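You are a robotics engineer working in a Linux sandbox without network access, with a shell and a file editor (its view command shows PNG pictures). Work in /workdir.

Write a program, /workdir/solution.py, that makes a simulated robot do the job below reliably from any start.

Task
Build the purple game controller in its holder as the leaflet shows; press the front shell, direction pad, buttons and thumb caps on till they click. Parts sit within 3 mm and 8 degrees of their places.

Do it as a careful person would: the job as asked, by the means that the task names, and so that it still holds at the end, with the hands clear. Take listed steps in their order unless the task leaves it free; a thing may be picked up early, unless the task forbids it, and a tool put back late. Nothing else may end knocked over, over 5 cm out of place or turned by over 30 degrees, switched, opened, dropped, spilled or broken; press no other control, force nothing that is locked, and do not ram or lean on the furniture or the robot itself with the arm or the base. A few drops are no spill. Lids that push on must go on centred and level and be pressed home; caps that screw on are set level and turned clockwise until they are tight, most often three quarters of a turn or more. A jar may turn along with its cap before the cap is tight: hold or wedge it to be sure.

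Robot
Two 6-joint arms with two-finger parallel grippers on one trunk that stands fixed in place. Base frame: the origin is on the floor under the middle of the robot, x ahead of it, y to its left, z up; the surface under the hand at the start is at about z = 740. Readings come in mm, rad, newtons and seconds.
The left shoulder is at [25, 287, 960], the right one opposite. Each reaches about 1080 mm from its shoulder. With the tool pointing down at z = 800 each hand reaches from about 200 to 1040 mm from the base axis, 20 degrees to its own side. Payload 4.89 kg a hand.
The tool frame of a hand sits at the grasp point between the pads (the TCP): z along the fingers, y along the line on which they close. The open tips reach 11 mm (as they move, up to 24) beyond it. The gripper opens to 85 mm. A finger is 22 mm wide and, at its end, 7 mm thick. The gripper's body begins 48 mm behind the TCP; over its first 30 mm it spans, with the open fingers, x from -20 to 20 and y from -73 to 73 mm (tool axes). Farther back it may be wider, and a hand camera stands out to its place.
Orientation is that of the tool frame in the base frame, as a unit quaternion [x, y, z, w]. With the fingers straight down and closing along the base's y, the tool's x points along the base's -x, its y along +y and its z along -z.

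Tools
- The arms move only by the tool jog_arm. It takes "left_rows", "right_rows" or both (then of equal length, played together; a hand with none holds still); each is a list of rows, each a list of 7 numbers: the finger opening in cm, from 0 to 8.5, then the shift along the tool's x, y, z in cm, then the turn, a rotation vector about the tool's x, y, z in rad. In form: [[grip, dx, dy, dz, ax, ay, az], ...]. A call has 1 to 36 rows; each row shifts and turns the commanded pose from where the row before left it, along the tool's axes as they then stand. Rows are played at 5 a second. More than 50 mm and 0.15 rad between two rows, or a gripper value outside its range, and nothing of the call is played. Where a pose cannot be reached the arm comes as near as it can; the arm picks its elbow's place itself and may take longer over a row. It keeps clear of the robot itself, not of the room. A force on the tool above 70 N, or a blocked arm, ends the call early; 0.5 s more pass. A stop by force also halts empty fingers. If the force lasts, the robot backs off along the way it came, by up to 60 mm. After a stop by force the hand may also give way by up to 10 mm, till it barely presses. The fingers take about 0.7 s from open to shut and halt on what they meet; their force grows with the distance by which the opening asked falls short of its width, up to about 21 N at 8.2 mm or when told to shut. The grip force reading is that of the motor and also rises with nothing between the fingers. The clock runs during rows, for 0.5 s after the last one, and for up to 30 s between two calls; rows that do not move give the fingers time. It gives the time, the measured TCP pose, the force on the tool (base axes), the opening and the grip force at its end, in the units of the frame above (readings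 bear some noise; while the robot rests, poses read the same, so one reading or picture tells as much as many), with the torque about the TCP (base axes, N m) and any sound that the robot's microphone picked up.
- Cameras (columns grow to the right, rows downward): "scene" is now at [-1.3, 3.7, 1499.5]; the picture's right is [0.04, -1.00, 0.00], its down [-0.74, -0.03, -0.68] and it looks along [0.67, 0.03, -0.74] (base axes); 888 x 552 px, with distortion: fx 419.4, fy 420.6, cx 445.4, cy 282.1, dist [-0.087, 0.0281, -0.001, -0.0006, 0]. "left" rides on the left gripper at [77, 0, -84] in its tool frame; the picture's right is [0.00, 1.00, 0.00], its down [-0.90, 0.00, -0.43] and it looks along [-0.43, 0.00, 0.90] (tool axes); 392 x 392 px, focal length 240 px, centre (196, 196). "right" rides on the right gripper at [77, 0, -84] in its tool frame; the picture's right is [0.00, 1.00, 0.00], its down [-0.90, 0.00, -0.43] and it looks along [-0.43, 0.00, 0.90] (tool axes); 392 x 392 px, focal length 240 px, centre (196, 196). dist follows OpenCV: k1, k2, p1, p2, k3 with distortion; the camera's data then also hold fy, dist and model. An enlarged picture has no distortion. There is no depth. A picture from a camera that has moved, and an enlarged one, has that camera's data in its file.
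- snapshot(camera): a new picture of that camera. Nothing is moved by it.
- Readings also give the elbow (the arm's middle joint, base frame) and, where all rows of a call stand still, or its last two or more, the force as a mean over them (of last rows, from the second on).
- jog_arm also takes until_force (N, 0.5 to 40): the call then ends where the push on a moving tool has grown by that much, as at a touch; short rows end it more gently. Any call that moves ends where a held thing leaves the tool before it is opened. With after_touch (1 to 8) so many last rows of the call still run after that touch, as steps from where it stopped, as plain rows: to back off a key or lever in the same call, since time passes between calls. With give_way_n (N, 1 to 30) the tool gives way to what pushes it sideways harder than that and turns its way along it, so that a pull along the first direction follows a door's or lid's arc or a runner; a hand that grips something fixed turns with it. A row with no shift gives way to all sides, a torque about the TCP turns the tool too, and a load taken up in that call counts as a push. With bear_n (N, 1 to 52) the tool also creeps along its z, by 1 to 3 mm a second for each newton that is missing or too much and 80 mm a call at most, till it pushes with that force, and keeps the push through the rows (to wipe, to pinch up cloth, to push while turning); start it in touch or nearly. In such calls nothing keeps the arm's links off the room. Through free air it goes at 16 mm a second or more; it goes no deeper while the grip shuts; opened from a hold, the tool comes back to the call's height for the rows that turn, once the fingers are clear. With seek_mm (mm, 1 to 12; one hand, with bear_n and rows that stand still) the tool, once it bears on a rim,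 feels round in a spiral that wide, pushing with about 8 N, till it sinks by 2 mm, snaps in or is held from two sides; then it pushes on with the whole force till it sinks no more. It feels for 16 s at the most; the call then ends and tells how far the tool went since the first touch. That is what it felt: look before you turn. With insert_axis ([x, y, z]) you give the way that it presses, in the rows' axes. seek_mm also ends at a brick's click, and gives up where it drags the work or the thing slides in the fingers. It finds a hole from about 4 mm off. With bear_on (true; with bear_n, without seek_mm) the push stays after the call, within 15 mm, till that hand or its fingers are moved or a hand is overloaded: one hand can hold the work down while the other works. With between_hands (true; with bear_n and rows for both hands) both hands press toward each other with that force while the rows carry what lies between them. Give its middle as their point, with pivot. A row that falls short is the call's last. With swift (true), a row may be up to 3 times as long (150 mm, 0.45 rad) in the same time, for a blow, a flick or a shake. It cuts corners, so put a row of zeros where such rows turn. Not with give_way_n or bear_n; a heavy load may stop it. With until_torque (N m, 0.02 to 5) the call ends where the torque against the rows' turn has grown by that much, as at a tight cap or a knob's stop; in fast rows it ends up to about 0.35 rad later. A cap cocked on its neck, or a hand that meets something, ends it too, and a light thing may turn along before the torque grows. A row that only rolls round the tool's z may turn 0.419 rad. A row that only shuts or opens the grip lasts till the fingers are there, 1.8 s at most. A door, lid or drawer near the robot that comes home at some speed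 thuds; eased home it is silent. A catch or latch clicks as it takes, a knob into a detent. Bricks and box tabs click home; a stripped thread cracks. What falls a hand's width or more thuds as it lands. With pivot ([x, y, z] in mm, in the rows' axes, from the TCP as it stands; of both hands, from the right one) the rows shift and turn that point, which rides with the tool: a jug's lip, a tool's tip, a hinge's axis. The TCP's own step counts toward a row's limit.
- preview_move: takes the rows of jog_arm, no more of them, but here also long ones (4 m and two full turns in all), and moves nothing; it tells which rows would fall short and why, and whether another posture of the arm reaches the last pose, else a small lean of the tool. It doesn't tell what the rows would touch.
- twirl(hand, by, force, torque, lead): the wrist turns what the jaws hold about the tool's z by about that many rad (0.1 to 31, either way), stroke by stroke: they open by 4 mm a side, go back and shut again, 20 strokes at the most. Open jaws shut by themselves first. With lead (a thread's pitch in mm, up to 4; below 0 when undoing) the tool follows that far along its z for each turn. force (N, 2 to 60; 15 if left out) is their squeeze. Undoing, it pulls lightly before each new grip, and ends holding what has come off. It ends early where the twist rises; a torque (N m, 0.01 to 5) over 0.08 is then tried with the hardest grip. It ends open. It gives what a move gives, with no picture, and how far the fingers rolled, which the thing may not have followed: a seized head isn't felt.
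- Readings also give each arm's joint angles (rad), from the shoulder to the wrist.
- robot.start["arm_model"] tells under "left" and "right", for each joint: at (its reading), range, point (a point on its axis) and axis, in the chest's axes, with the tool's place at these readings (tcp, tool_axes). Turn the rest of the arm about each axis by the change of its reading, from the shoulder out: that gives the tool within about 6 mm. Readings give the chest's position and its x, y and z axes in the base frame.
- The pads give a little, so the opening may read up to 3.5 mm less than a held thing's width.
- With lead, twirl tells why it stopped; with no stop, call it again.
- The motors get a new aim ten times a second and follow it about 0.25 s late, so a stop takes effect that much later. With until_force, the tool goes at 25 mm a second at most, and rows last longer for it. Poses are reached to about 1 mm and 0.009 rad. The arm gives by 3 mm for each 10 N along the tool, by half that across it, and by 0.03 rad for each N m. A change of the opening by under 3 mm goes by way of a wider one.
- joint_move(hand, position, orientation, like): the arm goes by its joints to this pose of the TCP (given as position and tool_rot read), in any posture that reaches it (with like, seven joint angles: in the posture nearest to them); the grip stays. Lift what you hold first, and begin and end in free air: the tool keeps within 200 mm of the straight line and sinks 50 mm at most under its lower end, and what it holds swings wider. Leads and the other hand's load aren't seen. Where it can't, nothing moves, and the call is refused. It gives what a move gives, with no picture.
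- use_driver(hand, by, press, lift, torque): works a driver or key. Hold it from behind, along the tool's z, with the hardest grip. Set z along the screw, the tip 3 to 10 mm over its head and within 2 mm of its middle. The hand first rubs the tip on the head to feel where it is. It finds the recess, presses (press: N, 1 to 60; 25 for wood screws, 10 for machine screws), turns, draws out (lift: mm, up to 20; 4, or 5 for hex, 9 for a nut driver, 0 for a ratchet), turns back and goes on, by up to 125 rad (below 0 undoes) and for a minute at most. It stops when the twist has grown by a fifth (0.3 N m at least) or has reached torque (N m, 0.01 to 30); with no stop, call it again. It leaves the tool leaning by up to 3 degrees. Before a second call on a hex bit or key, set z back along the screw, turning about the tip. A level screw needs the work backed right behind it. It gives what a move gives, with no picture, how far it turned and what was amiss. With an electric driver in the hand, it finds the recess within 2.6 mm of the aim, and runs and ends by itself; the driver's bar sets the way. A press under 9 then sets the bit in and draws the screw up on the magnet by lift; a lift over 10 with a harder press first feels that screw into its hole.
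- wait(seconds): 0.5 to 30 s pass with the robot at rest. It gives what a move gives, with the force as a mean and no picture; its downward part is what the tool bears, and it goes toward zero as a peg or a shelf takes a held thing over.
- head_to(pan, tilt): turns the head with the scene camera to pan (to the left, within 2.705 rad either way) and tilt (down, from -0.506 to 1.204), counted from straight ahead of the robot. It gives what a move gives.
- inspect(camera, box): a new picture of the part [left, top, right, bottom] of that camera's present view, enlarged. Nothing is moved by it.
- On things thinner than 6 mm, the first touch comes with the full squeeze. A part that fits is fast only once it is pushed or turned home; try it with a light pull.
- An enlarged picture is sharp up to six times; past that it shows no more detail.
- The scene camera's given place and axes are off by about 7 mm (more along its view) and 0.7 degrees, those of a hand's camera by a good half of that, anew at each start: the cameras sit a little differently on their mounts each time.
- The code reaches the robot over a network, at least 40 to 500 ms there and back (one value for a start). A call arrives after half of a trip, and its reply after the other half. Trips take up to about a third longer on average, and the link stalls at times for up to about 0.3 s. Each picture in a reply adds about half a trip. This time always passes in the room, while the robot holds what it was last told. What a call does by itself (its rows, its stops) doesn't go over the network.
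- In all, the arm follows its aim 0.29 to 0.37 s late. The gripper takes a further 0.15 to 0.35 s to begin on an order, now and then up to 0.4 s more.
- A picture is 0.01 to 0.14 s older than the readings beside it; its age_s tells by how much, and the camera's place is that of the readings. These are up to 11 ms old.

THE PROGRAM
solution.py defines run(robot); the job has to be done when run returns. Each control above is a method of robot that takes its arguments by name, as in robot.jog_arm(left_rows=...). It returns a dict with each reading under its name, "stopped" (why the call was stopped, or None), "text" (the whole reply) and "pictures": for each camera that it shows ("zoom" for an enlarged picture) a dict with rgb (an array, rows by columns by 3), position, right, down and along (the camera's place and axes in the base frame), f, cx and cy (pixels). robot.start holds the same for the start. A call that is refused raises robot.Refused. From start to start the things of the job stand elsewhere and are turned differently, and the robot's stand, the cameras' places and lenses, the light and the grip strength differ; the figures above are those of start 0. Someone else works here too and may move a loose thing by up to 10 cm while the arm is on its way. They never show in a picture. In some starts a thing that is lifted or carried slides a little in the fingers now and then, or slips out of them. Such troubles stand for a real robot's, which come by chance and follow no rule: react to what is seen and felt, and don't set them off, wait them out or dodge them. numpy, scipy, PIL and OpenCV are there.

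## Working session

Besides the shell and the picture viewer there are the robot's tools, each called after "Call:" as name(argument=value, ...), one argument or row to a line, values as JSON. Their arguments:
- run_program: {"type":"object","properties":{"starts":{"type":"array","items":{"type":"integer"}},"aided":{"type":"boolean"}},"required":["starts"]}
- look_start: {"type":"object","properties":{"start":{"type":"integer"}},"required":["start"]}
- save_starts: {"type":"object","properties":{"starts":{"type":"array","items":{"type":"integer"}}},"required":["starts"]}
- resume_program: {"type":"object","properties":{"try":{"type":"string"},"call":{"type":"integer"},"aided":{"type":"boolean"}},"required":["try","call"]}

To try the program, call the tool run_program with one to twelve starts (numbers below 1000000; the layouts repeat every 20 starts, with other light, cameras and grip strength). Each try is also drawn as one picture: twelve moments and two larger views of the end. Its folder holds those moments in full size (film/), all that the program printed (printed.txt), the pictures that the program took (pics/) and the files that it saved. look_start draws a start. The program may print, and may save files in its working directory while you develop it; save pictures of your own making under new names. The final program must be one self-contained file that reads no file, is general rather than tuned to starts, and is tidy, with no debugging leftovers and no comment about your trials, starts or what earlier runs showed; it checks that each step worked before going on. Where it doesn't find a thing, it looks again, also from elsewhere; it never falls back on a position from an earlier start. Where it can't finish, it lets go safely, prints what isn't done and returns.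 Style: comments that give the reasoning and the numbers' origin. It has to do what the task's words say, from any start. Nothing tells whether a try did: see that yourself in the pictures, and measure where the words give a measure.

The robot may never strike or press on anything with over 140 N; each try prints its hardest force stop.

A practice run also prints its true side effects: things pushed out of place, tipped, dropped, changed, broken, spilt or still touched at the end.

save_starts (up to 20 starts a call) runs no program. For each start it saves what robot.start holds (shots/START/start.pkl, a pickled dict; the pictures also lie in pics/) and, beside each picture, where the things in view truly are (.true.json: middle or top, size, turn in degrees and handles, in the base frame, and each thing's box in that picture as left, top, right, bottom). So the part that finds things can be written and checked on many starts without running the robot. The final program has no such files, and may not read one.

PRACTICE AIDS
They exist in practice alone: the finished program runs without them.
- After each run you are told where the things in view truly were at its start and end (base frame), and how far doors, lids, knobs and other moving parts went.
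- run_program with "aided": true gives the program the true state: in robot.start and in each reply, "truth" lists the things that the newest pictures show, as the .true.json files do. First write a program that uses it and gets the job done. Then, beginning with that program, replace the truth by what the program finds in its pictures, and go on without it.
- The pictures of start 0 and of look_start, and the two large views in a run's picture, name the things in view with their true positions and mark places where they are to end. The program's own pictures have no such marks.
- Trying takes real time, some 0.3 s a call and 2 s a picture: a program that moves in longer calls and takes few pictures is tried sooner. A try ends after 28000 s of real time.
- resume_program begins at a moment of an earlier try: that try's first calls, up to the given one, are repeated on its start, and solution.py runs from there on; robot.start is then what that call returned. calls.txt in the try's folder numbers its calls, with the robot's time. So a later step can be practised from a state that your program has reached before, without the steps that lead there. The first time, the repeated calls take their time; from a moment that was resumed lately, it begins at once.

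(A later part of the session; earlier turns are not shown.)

View /workdir/tmp/o0.png

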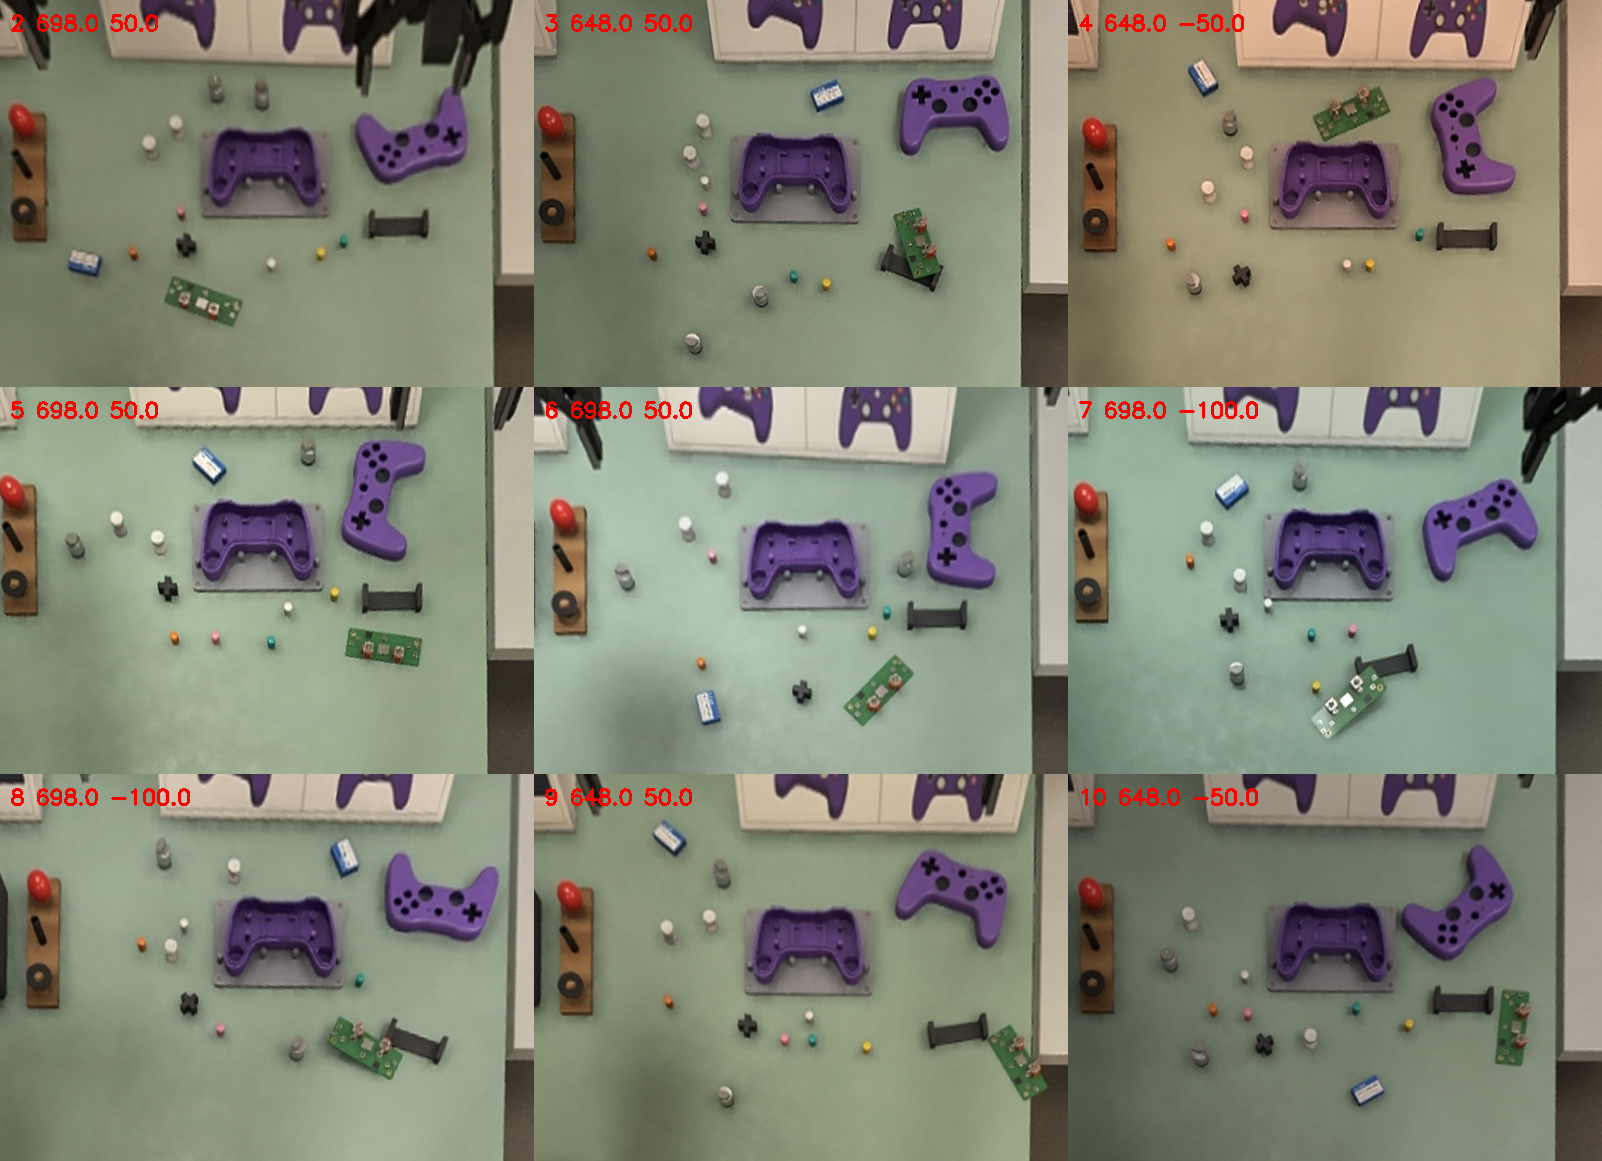

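View /workdir/tmp/o1.png

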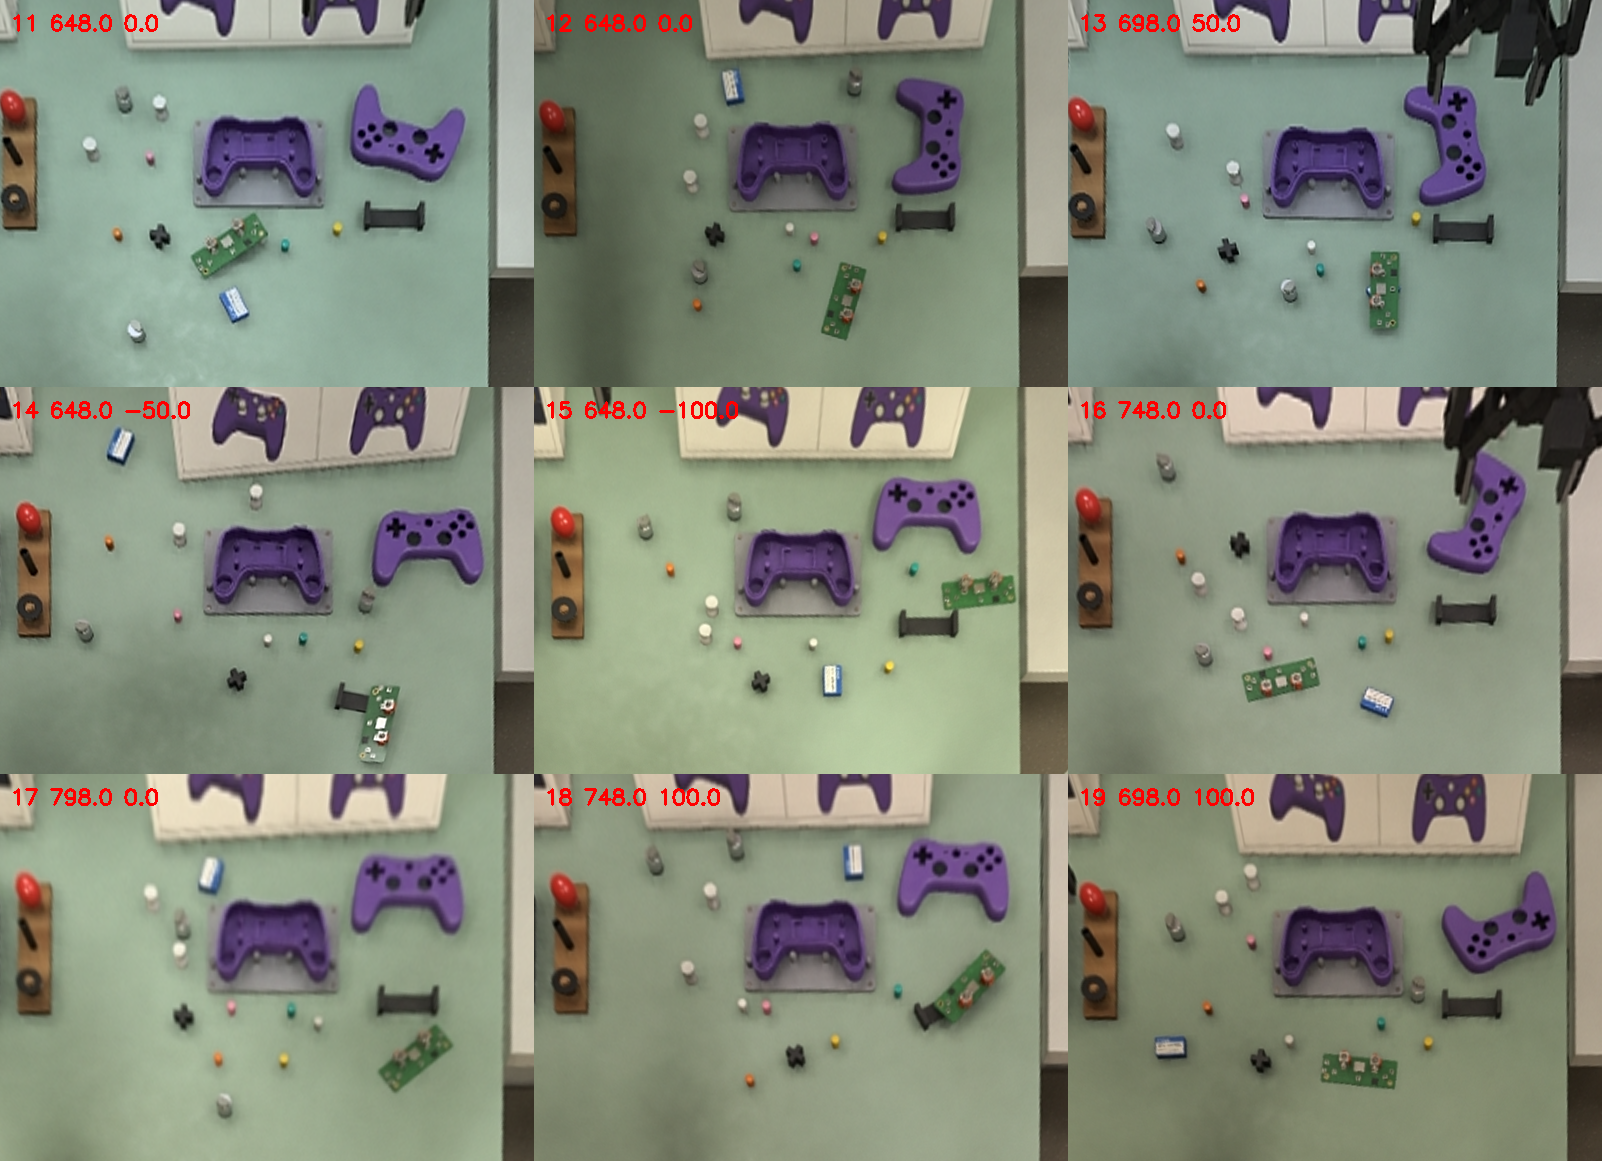

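```bash
cd /workdir; cat > solution.py <<'E'
import numpy as np
def run(robot):
    r=robot.inspect(camera='scene',box=[385,95,555,220])
    print(r['text']); print({k:(v if k!='rgb' else v.shape) for k,v in r['pictures']['zoom'].items()})
    for b in ([388,110,470,185],[466,110,550,185],[388,175,550,218],[430,222,600,290],[340,210,520,335]):
        r=robot.inspect(camera='scene',box=b)
        print({k:(v if k!='rgb' else v.shape) for k,v in r['pictures']['zoom'].items()})
    for b in ([0,0,392,392],[160,140,360,340],[180,150,250,220],[180,150,200,170],[100,150,300,200]):
        r=robot.inspect(camera='right',box=b)
        print(r['text'])
        print({k:(v if k!='rgb' else v.shape) for k,v in r['pictures']['zoom'].items()})
    r=robot.jog_arm(right_rows=[[8.5,0,0,1,0,0,0]])
    print(r['text'], r.keys(), r['pictures'].keys())
    print(dir(robot))
E
```

```text
(no output)
```

Call:
run_program(
  starts=[0],
  aided=true,
)

```text
start 0: the program ran to its end; ended at 6 s after 12 calls; force stops 0; side effects: none; picture: runs/002_start0/film.png
truly, at the start (base frame, mm): rumble motor middle [762.0, 183.0, 752.0], turned 173.0 degrees; rumble motor middle [906.0, 193.0, 752.0], turned 151.0 degrees; battery pack middle [573.0, 214.0, 744.0], turned -30.0 degrees; stick board middle [628.0, -241.0, 750.0], turned -166.0 degrees; purple front shell middle [827.0, -258.0, 748.0], turned -94.0 degrees; white thumb cap middle [731.0, 94.0, 749.0], turned -82.0 degrees; white thumb cap middle [817.0, 103.0, 749.0], turned -64.0 degrees; direction pad middle [635.0, 57.0, 747.0], turned 98.0 degrees; orange face button middle [699.0, 133.0, 747.0], turned -79.0 degrees; teal face button middle [708.0, -167.0, 747.0], turned -102.0 degrees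; pink face button middle [631.0, -36.0, 747.0], turned -49.0 degrees; yellow face button middle [631.0, -90.0, 747.0], turned -89.0 degrees; white face button middle [674.0, 1.0, 747.0], turned 160.0 degrees; board rest middle [719.0, -250.0, 747.0], turned -90.0 degrees; dust washer middle [731.0, 305.0, 761.0], turned -90.0 degrees; shaft cover middle [795.0, 305.0, 764.0], turned -90.0 degrees
truly, at the end (base frame, mm): rumble motor middle [762.0, 183.0, 752.0], turned 173.0 degrees; rumble motor middle [906.0, 193.0, 752.0], turned 151.0 degrees; battery pack middle [573.0, 214.0, 744.0], turned -30.0 degrees; stick board middle [628.0, -241.0, 750.0], turned -166.0 degrees; purple front shell middle [827.0, -258.0, 748.0], turned -94.0 degrees; white thumb cap middle [731.0, 94.0, 749.0], turned -82.0 degrees; white thumb cap middle [817.0, 103.0, 749.0], turned -64.0 degrees; direction pad middle [635.0, 57.0, 747.0], turned 98.0 degrees; orange face button middle [699.0, 133.0, 747.0], turned -79.0 degrees; teal face button middle [708.0, -167.0, 747.0], turned -102.0 degrees; pink face button middle [631.0, -36.0, 747.0], turned -49.0 degrees; yellow face button middle [631.0, -90.0, 747.0], turned -89.0 degrees; white face button middle [674.0, 1.0, 747.0], turned 160.0 degrees; board rest middle [719.0, -250.0, 747.0], turned -90.0 degrees; dust washer middle [731.0, 305.0, 761.0], turned -90.0 degrees; shaft cover middle [795.0, 305.0, 764.0], turned -90.0 degrees
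ght': array([0.0011, 1.    , 0.0013]), 'down': array([ 0.9026, -0.0015,  0.4306]), 'along': array([ 4.306e-01,  7.000e-04, -9.026e-01]), 'f': 1343.9, 'cx': 89.6, 'cy': 257.6, 'age_s': 0.085, 'rgb': (392, 392, 3)}
16.00 times; it has an f, cx and cy of its own
{'position': array([ 453.6, -278.4, 1159.5]), 'right': array([0.0011, 1.    , 0.0013]), 'down': array([ 0.9026, -0.0015,  0.4306]), 'along': array([ 4.306e-01,  7.000e-04, -9.026e-01]), 'f': 3839.6, 'cx': 292.0, 'cy': 772.0, 'age_s': 0.07, 'rgb': (392, 392, 3)}
1.96 times; it has an f, cx and cy of its own
{'position': array([ 453.6, -278.4, 1159.5]), 'right': array([0.0011, 1.    , 0.0013]), 'down': array([ 0.9026, -0.0015,  0.4306]), 'along': array([ 4.306e-01,  7.000e-04, -9.026e-01]), 'f': 470.4, 'cx': 188.2, 'cy': 237.2, 'age_s': 0.082, 'rgb': (392, 392, 3)}
clock: 6.3
left_position: [538.9, 154.2, 1078.4]
left_tool_rot: [0.0, 1.0, 0.0, 0.0]
left_force: [0.3, 0.4, 0.0]
left_torque: [0.01, -0.04, 0.02]
left_width: 85.7
left_grasp_force: 0.0
left_joint angles: [0.26, 0.103, 0.0, 1.627, 1.73, 1.571, 0.26]
left_elbow: [101.0, 400.5, 1382.6]
right_position: [531.2, -278.1, 1065.3]
right_tool_rot: [0.0, 1.0, 0.0, 0.0]
right_force: [-0.3, -0.2, 0.6]
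right_torque: [-0.01, 0.0, 0.01]
right_width: 85.2
right_grasp_force: 0.1
right_joint angles: [0.016, -0.026, 0.0, 1.796, 1.77, 1.571, 0.016]
right_elbow: [46.1, -411.7, 1383.6]
right joints allow a turn about the tool's z of: [2.967, -2.967]
chest position: [-0.1, 0.1, 960.1]
chest axes: [[1.0, 0.0, 0.0], [0.0, 1.0, 0.0], [0.0, 0.0, 1.0]]
head pan, tilt: [0.044, 0.829] dict_keys(['stopped', 'text', 'clock', 'left_position', 'left_tool_rot', 'left_force', 'left_torque', 'left_width', 'left_grasp_force', 'left_joint angles', 'left_elbow', 'right_position', 'right_tool_rot', 'right_force', 'right_torque', 'right_width', 'right_grasp_force', 'right_joint angles', 'right_elbow', "right joints allow a turn about the tool's z of", 'chest position', 'chest axes', 'head pan, tilt', 'truth', 'pictures']) dict_keys([])
['Refused', '__class__', '__delattr__', '__dict__', '__dir__', '__doc__', '__eq__', '__firstlineno__', '__format__', '__ge__', '__getattr__', '__getattribute__', '__getstate__', '__gt__', '__hash__', '__init__', '__init_subclass__', '__le__', '__lt__', '__module__', '__ne__', '__new__', '__reduce__', '__reduce_ex__', '__repr__', '__setattr__', '__sizeof__', '__static_attributes__', '__str__', '__subclasshook__', '__weakref__', '_answer', '_n', 'start']
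```

```bash
cd /workdir; ls -R runs/002_start0 | head -60; cat runs/002_start0/calls.txt; head -c 1500 runs/002_start0/printed.txt
```

```text
runs/002_start0:
calls.txt
film
film.png
pics
printed.txt
solution.py

runs/002_start0/film:
00_0s.png
01_0s.png
02_0s.png
03_6s.png
04_6s.png
05_6s.png
06_6s.png
07_6s.png
08_6s.png
09_6s.png
10_6s.png
11_6s.png

runs/002_start0/pics:
000_left.json
000_left.png
000_right.json
000_right.png
000_scene.json
000_scene.png
001_zoom.json
001_zoom.png
002_zoom.json
002_zoom.png
003_zoom.json
003_zoom.png
004_zoom.json
004_zoom.png
005_zoom.json
005_zoom.png
006_zoom.json
006_zoom.png
007_zoom.json
007_zoom.png
008_zoom.json
008_zoom.png
009_zoom.json
009_zoom.png
010_zoom.json
010_zoom.png
011_zoom.json
011_zoom.png
1 0.2 s inspect
2 0.6 s inspect
3 1.1 s inspect
4 1.6 s inspect
5 2.1 s inspect
6 2.5 s inspect
7 3.0 s inspect
8 3.5 s inspect
9 4.0 s inspect
10 4.5 s inspect
11 5.0 s inspect
12 6.3 s jog_arm
4.28 times; it has an f, cx and cy of its own
{'position': array([-1.3000e+00,  3.7000e+00,  1.4995e+03]), 'right': array([ 0.0443, -0.999 ,  0.    ]), 'down': array([-0.737 , -0.0327, -0.6751]), 'along': array([ 0.6744,  0.0299, -0.7377]), 'f': 1793.2, 'cx': 335.6, 'cy': 814.5, 'age_s': 0.07, 'rgb': (549, 888, 3)}
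{'position': array([-1.3000e+00,  3.7000e+00,  1.4995e+03]), 'right': array([ 0.0443, -0.999 ,  0.    ]), 'down': array([-0.737 , -0.0327, -0.6751]), 'along': array([ 0.6744,  0.0299, -0.7377]), 'f': 2996.8, 'cx': 562.3, 'cy': 1243.7, 'age_s': 0.089, 'rgb': (549, 888, 3)}
{'position': array([-1.3000e+00,  3.7000e+00,  1.4995e+03]), 'right': array([ 0.0443, -0.999 ,  0.    ]), 'down': array([-0.737 , -0.0327, -0.6751]), 'along': array([ 0.6744,  0.0299, -0.7377]), 'f': 2973.1, 'cx': -7.5, 'cy': 1238.9, 'age_s': 0.094, 'rgb': (549, 888, 3)}
{'position': array([-1.3000e+00,  3.7000e+00,  1.4995e+03]), 'right': array([ 0.0443, -0.999 ,  0.    ]), 'down': array([-0.737 , -0.0327, -0.6751]), 'along': array([ 0.6744,  0.0299, -0.7377]), 'f': 2278.1, 'cx': 313.5, 'cy': 741.4, 'age_s': 0.089, 'rgb': (549, 888, 3)}
{'position': array([-1.3000e+00,  3.7000e+00,  1.4995e+03]), 'right': array([ 0.0443, -0.999 ,  0.    ]), 'down': array([-0.737 , -0.0327, -0.6751]), 'along': array([ 0.6744,  0.0299, -0.7377]), 'f': 2163.5, 'cx': 79.3, 'cy': 410.4, 'age_s': 0.088, 'rgb': (549, 888, 3)}
{'position': array([-1.3000e+00,  3.7000e+00,  1.4995e+03]), 'right': array([ 0.0443, -0.999 , 
```

```bash
cd /workdir; cat > tmp/mont.py <<'E'
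import sys,cv2,numpy as np
# mont.py out ncol scale files...
out,n,sc=sys.argv[1],int(sys.argv[2]),float(sys.argv[3])
ims=[]
for f in sys.argv[4:]:
    im=cv2.imread(f); im=cv2.resize(im,None,fx=sc,fy=sc,interpolation=cv2.INTER_CUBIC if sc>1 else cv2.INTER_AREA)
    cv2.putText(im,f.split('/')[-1][:-4],(3,12),0,.4,(0,0,255),1); ims.append(im)
h=max(i.shape[0] for i in ims); w=max(i.shape[1] for i in ims)
M=np.zeros((h*((len(ims)+n-1)//n),w*n,3),np.uint8)
for k,i in enumerate(ims): M[k//n*h:k//n*h+i.shape[0],k%n*w:k%n*w+i.shape[1]]=i
cv2.imwrite(out,M)
E
python3 tmp/mont.py tmp/a.png 2 1 runs/002_start0/pics/00[2-5]_zoom.png
```

```text
(no output)
```

View /workdir/tmp/a.png

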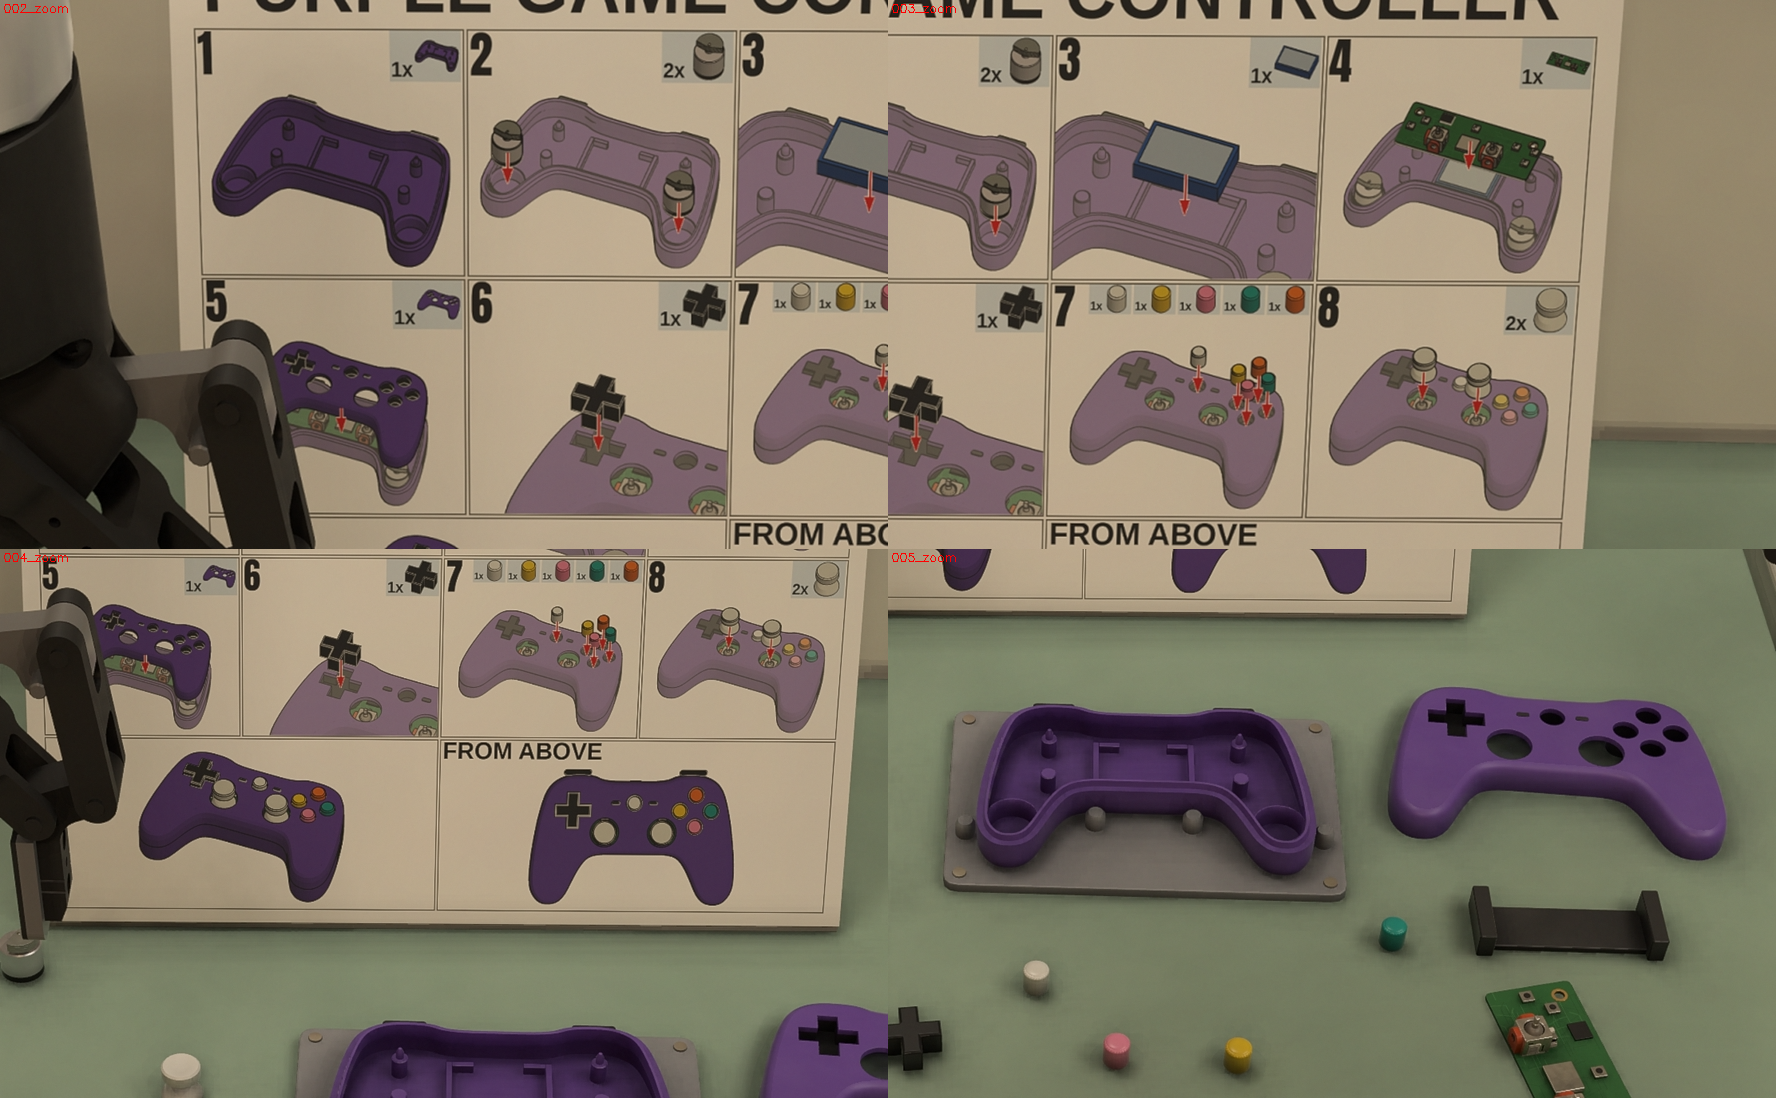

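```bash
cd /workdir; mkdir -p dev; cat > dev/x0.py <<'E'
import numpy as np, json, pickle
from scipy.spatial.transform import Rotation as Rot
DOWN=np.diag([-1.,1,-1])
def Rz(a): return Rot.from_rotvec([0,0,a]).as_matrix()
class Arm:
    def __init__(s,robot,side):
        s.robot=robot; s.side=side; s.take(robot.start); s.cp=s.p.copy(); s.cR=s.R.copy(); s.grip=85
        c=robot.start['pictures'][side]
        s.mR=s.R.T@np.column_stack([c['right'],c['down'],c['along']]); s.mp=s.R.T@(c['position']-s.p)
    def take(s,r):
        s.r=r; s.p=np.array(r[s.side+'_position']); s.R=Rot.from_quat(r[s.side+'_tool_rot']).as_matrix()
    def move(s,p,R,grip=None,step=40,still=0,**kw):
        if grip is not None: s.grip=grip
        p=np.array(p,float)
        rv=Rot.from_matrix(s.cR.T@R).as_rotvec()
        n=int(max(1,np.ceil(np.linalg.norm(p-s.cp)/step),np.ceil(np.linalg.norm(rv)/.14)))
        rows=[];Q=s.cR
        for i in range(n):
            rows.append([s.grip/10,*(Q.T@(p-s.cp)/n/10),*(rv/n)]); Q=Q@Rot.from_rotvec(rv/n).as_matrix()
        rows+=[[s.grip/10,0,0,0,0,0,0]]*still
        r=s.robot.jog_arm(**{s.side+'_rows':[[float(x) for x in w] for w in rows]},**kw); s.take(r)
        s.cp=p;s.cR=R
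        print('move',s.side,r['clock'],p.round(1),'err',(s.p-p).round(2),Rot.from_matrix(s.R@R.T).as_rotvec().round(4),r[s.side+'_force'],r[s.side+'_width'],r['stopped'],list(r['pictures']))
        return r
    def look(s,P,size):
        d=(s.R@s.mR).T@(np.array(P)-(s.p+s.R@s.mp))
        u,v=196+240*d[:2]/d[2]; h=max(32,240*size/2/d[2]); h=min(h,196)
        u=np.clip(u,h,392-h);v=np.clip(v,h,392-h)
        r=s.robot.inspect(camera=s.side,box=[int(u-h),int(v-h),int(u+h),int(v+h)])
        z=r['pictures']['zoom']; z['tp']=s.p;z['tR']=s.R;z['side']=s.side;z['w']=s.r[s.side+'_width'];z['q']=s.r[s.side+'_joint angles']
        return z
    def view(s,P,dist,yaw,lean=0.,off=0.):
        # camera looks at P from 'dist'; lean 0 = straight down
        R=Rz(yaw)@DOWN@Rot.from_rotvec([0,0.445-lean-off,0]).as_matrix()
        ray=Rz(yaw)@np.array([np.sin(lean),0,-np.cos(lean)])
        s.move(np.array(P)-dist*ray-R@s.mp,R,still=1)
E
cat dev/x0.py - > solution.py <<'E'
def run(robot):
    R=Arm(robot,'right');L=Arm(robot,'left'); out=[]
    L.move([450,450,1050],DOWN)
    def shot(a,tag,P,size):
        z=a.look(P,size); z['tag']=tag; out.append(z)
    H=np.array([648,50,760.]); F=np.array([728,-127,754.]); B=np.array([447,76,745.])
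    for yaw,lean,off,d in [(0,0,.2,260),(0,.45,0,240),(.8,.45,0,240),(1.57,.45,0,240),(2.6,.45,0,240),(1.2,0,.3,300),(-.8,.45,0,320),(-1.57,.45,0,240),(0,.75,0,240)]:
        R.view(H,d,yaw,lean,off); shot(R,'H',H,215)
        if len(out)<12 or lean>.7:
            shot(R,'Hl',H+[0,45,0],115); shot(R,'Hr',H+[0,-45,0],115)
    for yaw,lean,off,d in [(0,0,.2,260),(0,.5,0,240),(1.57,.45,0,240),(0.4,.95,0,240),(-1.57,.45,0,240)]:
        R.view(F,d,yaw,lean,off); shot(R,'F',F,190); shot(R,'Fl',F+[0,45,0],90); shot(R,'Fr',F+[35,-30,0],90)
    for yaw,lean,off,d in [(0,0,.2,220),(1.57,.5,0,200),(2.1,.95,0,200),(0,.5,0,200)]:
        R.view(B,d,yaw,lean,off); shot(R,'B',B,125)
    R.move([450,-450,1050],DOWN)
    for tag,P,size in [('motor',[498,208,752],45),('cap',[501,265,750],45),('bat',[481,315,745],65),('pad',[570,235,747],45),('btn',[455,172,747],40)]:
        for yaw,lean,off,d in [(0,0,.2,170),(0,.5,0,170),(-1.2,1.0,0,170)]:
            L.view(P,d,yaw,lean,off); shot(L,tag,P,size)
    pickle.dump(out,open('views.pkl','wb'))
E
```

```text
(no output)
```

Call:
run_program(
  starts=[1],
)

```text
start 1: the program ran to its end; ended at 96 s after 88 calls; force stops 0; side effects: none; picture: runs/003_start1/film.png
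truly, at the start (base frame, mm): rumble motor middle [784.0, 183.0, 752.0], turned 102.0 degrees; rumble motor middle [498.0, 208.0, 752.0], turned -131.0 degrees; battery pack middle [481.0, 315.0, 744.0], turned -171.0 degrees; stick board middle [447.0, 76.0, 750.0], turned -150.0 degrees; purple front shell middle [728.0, -127.0, 748.0], turned -66.0 degrees; white thumb cap middle [724.0, 256.0, 749.0], turned -95.0 degrees; white thumb cap middle [501.0, 265.0, 749.0], turned -54.0 degrees; direction pad middle [570.0, 235.0, 747.0], turned 118.0 degrees; orange face button middle [455.0, 172.0, 747.0], turned -62.0 degrees; teal face button middle [512.0, -1.0, 747.0], turned -14.0 degrees; pink face button middle [515.0, 149.0, 747.0], turned -110.0 degrees; yellow face button middle [555.0, 54.0, 747.0], turned -87.0 degrees; white face button middle [556.0, 147.0, 747.0], turned -72.0 degrees; shaft cover middle [645.0, 455.0, 764.0], turned -90.0 degrees; dust washer middle [581.0, 455.0, 761.0], turned -90.0 degrees; board rest middle [569.0, -100.0, 747.0], turned -90.0 degrees
truly, at the end (base frame, mm): rumble motor middle [784.0, 183.0, 752.0], turned 102.0 degrees; rumble motor middle [498.0, 208.0, 752.0], turned -131.0 degrees; battery pack middle [481.0, 315.0, 744.0], turned -171.0 degrees; stick board middle [447.0, 76.0, 750.0], turned -150.0 degrees; purple front shell middle [728.0, -127.0, 748.0], turned -66.0 degrees; white thumb cap middle [724.0, 256.0, 749.0], turned -95.0 degrees; white thumb cap middle [501.0, 265.0, 749.0], turned -54.0 degrees; direction pad middle [570.0, 235.0, 747.0], turned 118.0 degrees; orange face button middle [455.0, 172.0, 747.0], turned -62.0 degrees; teal face button middle [512.0, -1.0, 747.0],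 turned -14.0 degrees; pink face button middle [515.0, 149.0, 747.0], turned -110.0 degrees; yellow face button middle [555.0, 54.0, 747.0], turned -87.0 degrees; white face button middle [556.0, 147.0, 747.0], turned -72.0 degrees; purple back shell middle [648.0, 100.0, 755.0], turned -90.0 degrees; dust washer middle [581.0, 455.0, 761.0], turned -90.0 degrees; shaft cover middle [645.0, 455.0, 764.0], turned -90.0 degrees
[ 647.4 -161.5  856.8] err [-1.15 -0.52  0.57] [-0.0037  0.0034 -0.0017] [-0.7, -0.1, -1.2] 85.1 None []
move right 40.9 [727.6 -99.3 886.3] err [-0.53  0.53  0.81] [0.0008 0.0014 0.002 ] [-0.5, 1.0, 0.7] 85.1 None []
move right 44.6 [500.6  75.6 864.8] err [-1.4   0.15  0.19] [-0.0007 -0.0045 -0.006 ] [0.0, -1.2, -1.0] 85.1 None []
move right 48.0 [447.3  60.9 840.6] err [-0.14 -0.13  0.76] [-0.0041  0.      0.0008] [0.0, -0.4, 0.3] 85.1 None []
move right 50.0 [475.2  28.6 824.6] err [0.44 0.55 0.14] [0.0001 0.0006 0.0016] [0.5, 0.1, -0.1] 85.1 None []
move right 54.1 [431.9  75.6 840.6] err [0.57 0.25 0.16] [-0.0021  0.005   0.0019] [-0.7, 0.3, -0.4] 85.1 None []
move right 57.9 [ 450. -450. 1050.] err [0.2 3.  0.4] [-0.002 -0.006  0.002] [0.3, 0.5, 0.4] 85.1 None []
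move left 60.6 [551.6 206.4 821.1] err [-1.52  0.4   1.92] [-0.0005 -0.0005 -0.004 ] [-0.3, 0.1, 0.2] 85.2 None []
move left 62.2 [497.5 206.4 820.6] err [-0.45 -0.4   0.98] [ 0.0021 -0.001  -0.0019] [-0.6, -0.3, 0.1] 85.2 None []
move left 65.2 [484.4 238.5 812. ] err [ 0.86 -0.65 -0.01] [0.0023 0.0011 0.0003] [-0.5, 0.5, 0.7] 85.2 None []
move left 68.4 [554.6 263.4 819.1] err [ 1.28 -1.5  -0.08] [ 0.0027 -0.0045  0.0057] [0.4, 0.4, 0.7] 85.2 None []
move left 70.0 [500.5 263.4 818.6] err [ 0.85 -1.7   0.88] [ 0.0019 -0.003   0.0041] [0.2, -0.5, 0.8] 85.2 None []
move left 73.0 [487.4 295.5 810. ] err [ 1.36 -0.35  0.19] [-0.0014 -0.0033  0.0028] [0.2, -0.9, 0.2] 85.2 None []
move left 76.2 [534.6 313.4 814.1] err [0.58 0.1  0.92] [ 0.0025 -0.0005  0.0037] [0.1, 0.0, 0.3] 85.2 None []
move left 77.8 [480.5 313.4 813.6] err [ 1.05 -1.2  -0.12] [ 0.0018 -0.005   0.006 ] [-0.6, -0.2, -0.6] 85.2 None []
move left 80.8 [467.4 345.5 805. ] err [-0.04 -0.55 -0.71] [ 0.0042 -0.0035  0.0092] [-0.7, 0.4, -0.8] 85.2 None []
move left 84.0 [623.6 233.4 816.1] err [-1.52  0.7  -0.08] [ 0.0022 -0.0005  0.0017] [0.2, -0.6, -0.3] 85.2 None []
move left 85.6 [569.5 233.4 815.6] err [-0.25 -0.5   0.08] [-0.0001 -0.003   0.004 ] [0.1, 0.4, 0.1] 85.2 None []
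move left 88.6 [556.4 265.5 807. ] err [1.76 0.35 0.19] [ 0.0001 -0.0037  0.0059] [0.3, -0.1, -0.3] 85.2 None []
move left 91.7 [508.6 170.4 816.1] err [ 1.68 -1.   -0.08] [ 0.0027 -0.0005  0.0057] [0.1, -0.9, 0.6] 85.2 None []
move left 93.3 [454.5 170.4 815.6] err [ 1.55 -0.2  -0.42] [ 0.0058 -0.005   0.0062] [0.1, 0.4, -0.8] 85.2 None []
move left 96.3 [441.4 202.5 807. ] err [ 1.86 -1.15  0.29] [-0.0035 -0.0065  0.0034] [0.6, -0.2, 0.0] 85.2 None []
```

```bash
cd /workdir; ls runs runs/003*
```

```text
runs:
002_start0
003_start1

runs/003_start1:
calls.txt
film
film.png
pics
printed.txt
solution.py
views.pkl
```

```bash
cd /workdir; head -c 1900 runs/003_start1/printed.txt; P=runs/003_start1/pics; ls $P | tail -3; python3 tmp/mont.py tmp/a.png 5 1 $P/04[3-9]_zoom.png $P/05?_zoom.png $P/06?_zoom.png;  python3 tmp/mont.py tmp/b.png 5 1 $P/0{01,02,04,05,10,11,26,28,29,30,31,32,37,38,39}_zoom.png; python3 -c "
import pickle;v=pickle.load(open('runs/003_start1/views.pkl','rb'));print(len(v))"
```

```text
move left 1.5 [ 450.  450. 1050.] err [-1.1  1.2 -1. ] [-0.002 -0.004  0.002] [-0.3, 0.2, -0.6] 85.2 None []
move right 3.6 [701.6  49.6 919.8] err [ 0.8  -0.15  0.69] [ 0.     -0.0025  0.    ] [-0.1, -0.7, 0.0] 85.1 None []
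move right 5.4 [620.3  49.6 892.3] err [ 1.87 -0.75  1.01] [0.002 0.003 0.   ] [-0.7, 0.1, 0.2] 85.1 None []
move right 7.8 [629.   29.9 892.3] err [ 0.23 -0.3   0.11] [0.0035 0.0021 0.003 ] [-0.1, -0.1, -0.5] 85.1 None []
move right 10.2 [648.3  22.3 892.3] err [-0.03 -1.03 -0.39] [ 0.0021  0.0042 -0.002 ] [-0.6, -0.5, -0.1] 85.1 None []
move right 12.9 [671.9  36.  892.3] err [ 0.11 -0.04 -0.09] [-0.0034  0.0001 -0.0051] [0.5, -0.6, 0.3] 85.1 None []
move right 16.1 [671.3 108.9 965.7] err [-0.58 -0.4  -0.16] [-0.0032  0.001   0.0027] [0.5, -0.2, -0.3] 85.1 None []
move right 20.1 [604.2  94.6 964.3] err [0.38 0.13 0.27] [-0.0032 -0.0023  0.0007] [0.4, -0.2, 0.6] 85.1 None []
move right 22.3 [647.6  77.7 892.3] err [ 0.27 -0.57 -0.09] [-0.0049  0.0014 -0.0022] [-0.2, 0.1, 0.3] 85.1 None []
move right 25.7 [582.5  49.6 878.2] err [-0.57  0.05  0.4 ] [ 0.0023  0.0017 -0.0017] [-0.6, -0.8, 0.1] 85.1 None []
move right 28.3 [ 781.6 -127.4  913.8] err [-0.5  -2.15  0.79] [0.     0.0057 0.    ] [0.1, -0.5, 0.1] 85.1 None []
move right 30.0 [ 693.8 -127.4  884.7] err [ 0.25 -0.75  0.36] [ 0.0001  0.001  -0.002 ] [0.3, -0.5, -0.5] 85.1 None []
move right 33.6 [ 728.3 -154.7  886.3] err [ 0.07 -0.73  0.61] [0.0021 0.0014 0.0008] [-0.5, 0.5, 0.0] 85.1 None []
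move right 36.8 [ 647.4 -161.5  856.8] err [-1.15 -0.52  0.57] [-0.0037  0.0034 -0.0017] [-0.7, -0.1, -1.2] 85.1 None []
move right 40.9 [727.6 -99.3 886.3] err [-0.53  0.53  0.81] [0.0008 0.0014 0.002 ] [-0.5, 1.0, 0.7] 85.1 None []
move right 44.6 [500.6  75.6 864.8] err [-1.4   0.15  0.19] [-0.0007 -0.0045 -0.006 ] [0.0, -1.2, -1.0] 85.1 None []
move right 48.0 [447.3  60.9 840.6] err [-0.14 -0.13100_zoom.png
102_zoom.json
102_zoom.png
53[ WARN:0@0.006] global loadsave.cpp:275 findDecoder imread_('runs/003_start1/pics/001_zoom.png'): can't open/read file: check file path/integrity
Traceback (most recent call last):
  File "/workdir/tmp/mont.py", line 6, in <module>
    im=cv2.imread(f); im=cv2.resize(im,None,fx=sc,fy=sc,interpolation=cv2.INTER_CUBIC if sc>1 else cv2.INTER_AREA)
                         ~~~~~~~~~~^^^^^^^^^^^^^^^^^^^^^^^^^^^^^^^^^^^^^^^^^^^^^^^^^^^^^^^^^^^^^^^^^^^^^^^^^^^^^^^
cv2.error: OpenCV(4.12.0) /io/opencv/modules/imgproc/src/resize.cpp:4208: error: (-215:Assertion failed) !ssize.empty() in function 'resize'
```

View /workdir/tmp/a.png

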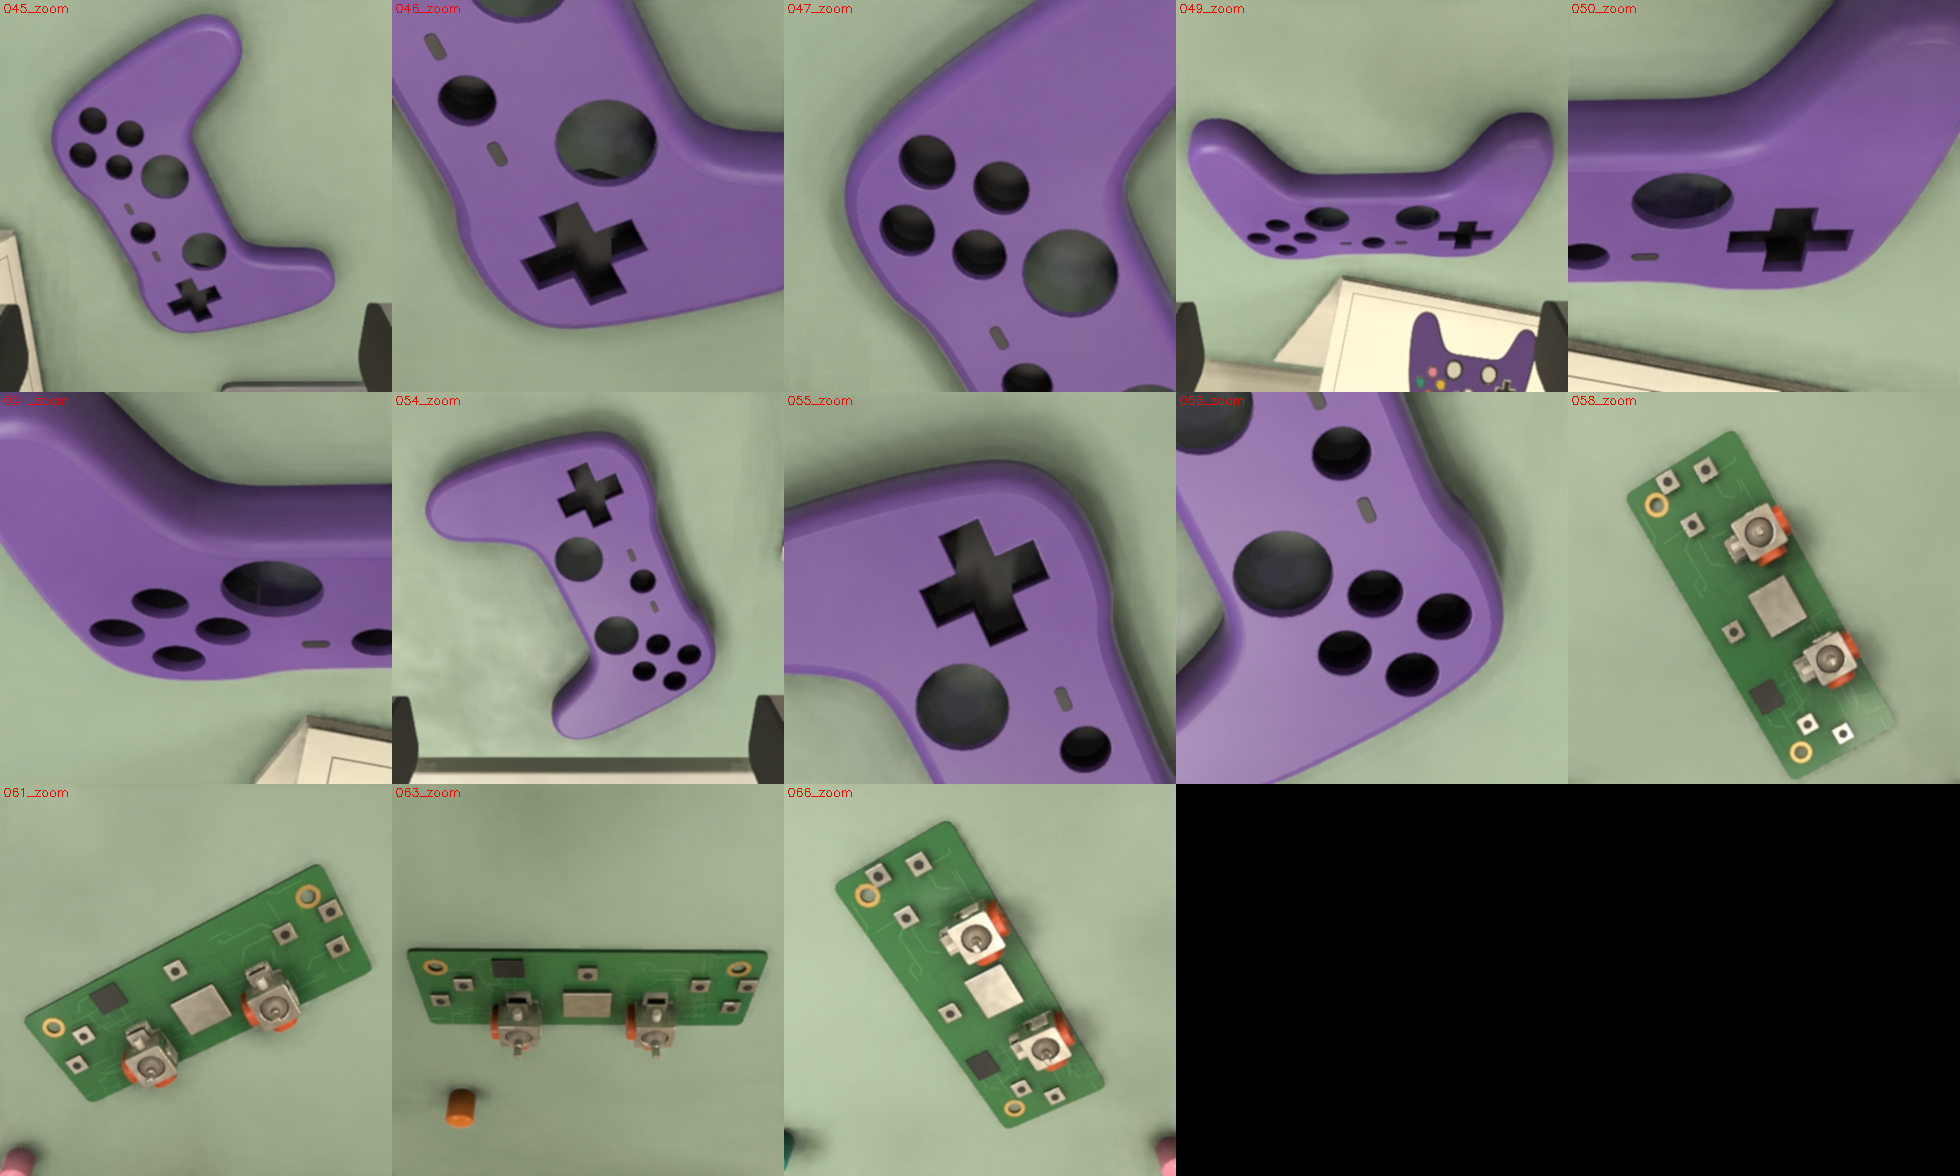

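```bash
cd /workdir; cat > tmp/vm.py <<'E'
import sys,pickle,cv2,numpy as np
def montage(ims,n,out):
    h=max(i.shape[0] for i in ims); w=max(i.shape[1] for i in ims)
    M=np.zeros((h*((len(ims)+n-1)//n),w*n,3),np.uint8)
    for k,i in enumerate(ims): M[k//n*h:k//n*h+i.shape[0],k%n*w:k%n*w+i.shape[1]]=i
    cv2.imwrite(out,M[:,:,::-1])
if __name__=='__main__':
    v=pickle.load(open(sys.argv[1],'rb')); ims=[]
    for i in eval(sys.argv[4]):
        im=v[i]['rgb'][::-1,::-1].copy(); cv2.putText(im,f"{i} {v[i].get('tag')}",(3,14),0,.5,(255,0,0),1); ims.append(im)
    montage(ims,int(sys.argv[3]),sys.argv[2])
E
python3 tmp/vm.py runs/003_start1/views.pkl tmp/a.png 5 "[38,41,44,47,50,39,42,45,48,51,40,43,46,49,52,1,4,7,10,17]"
```

```text
(no output)
```

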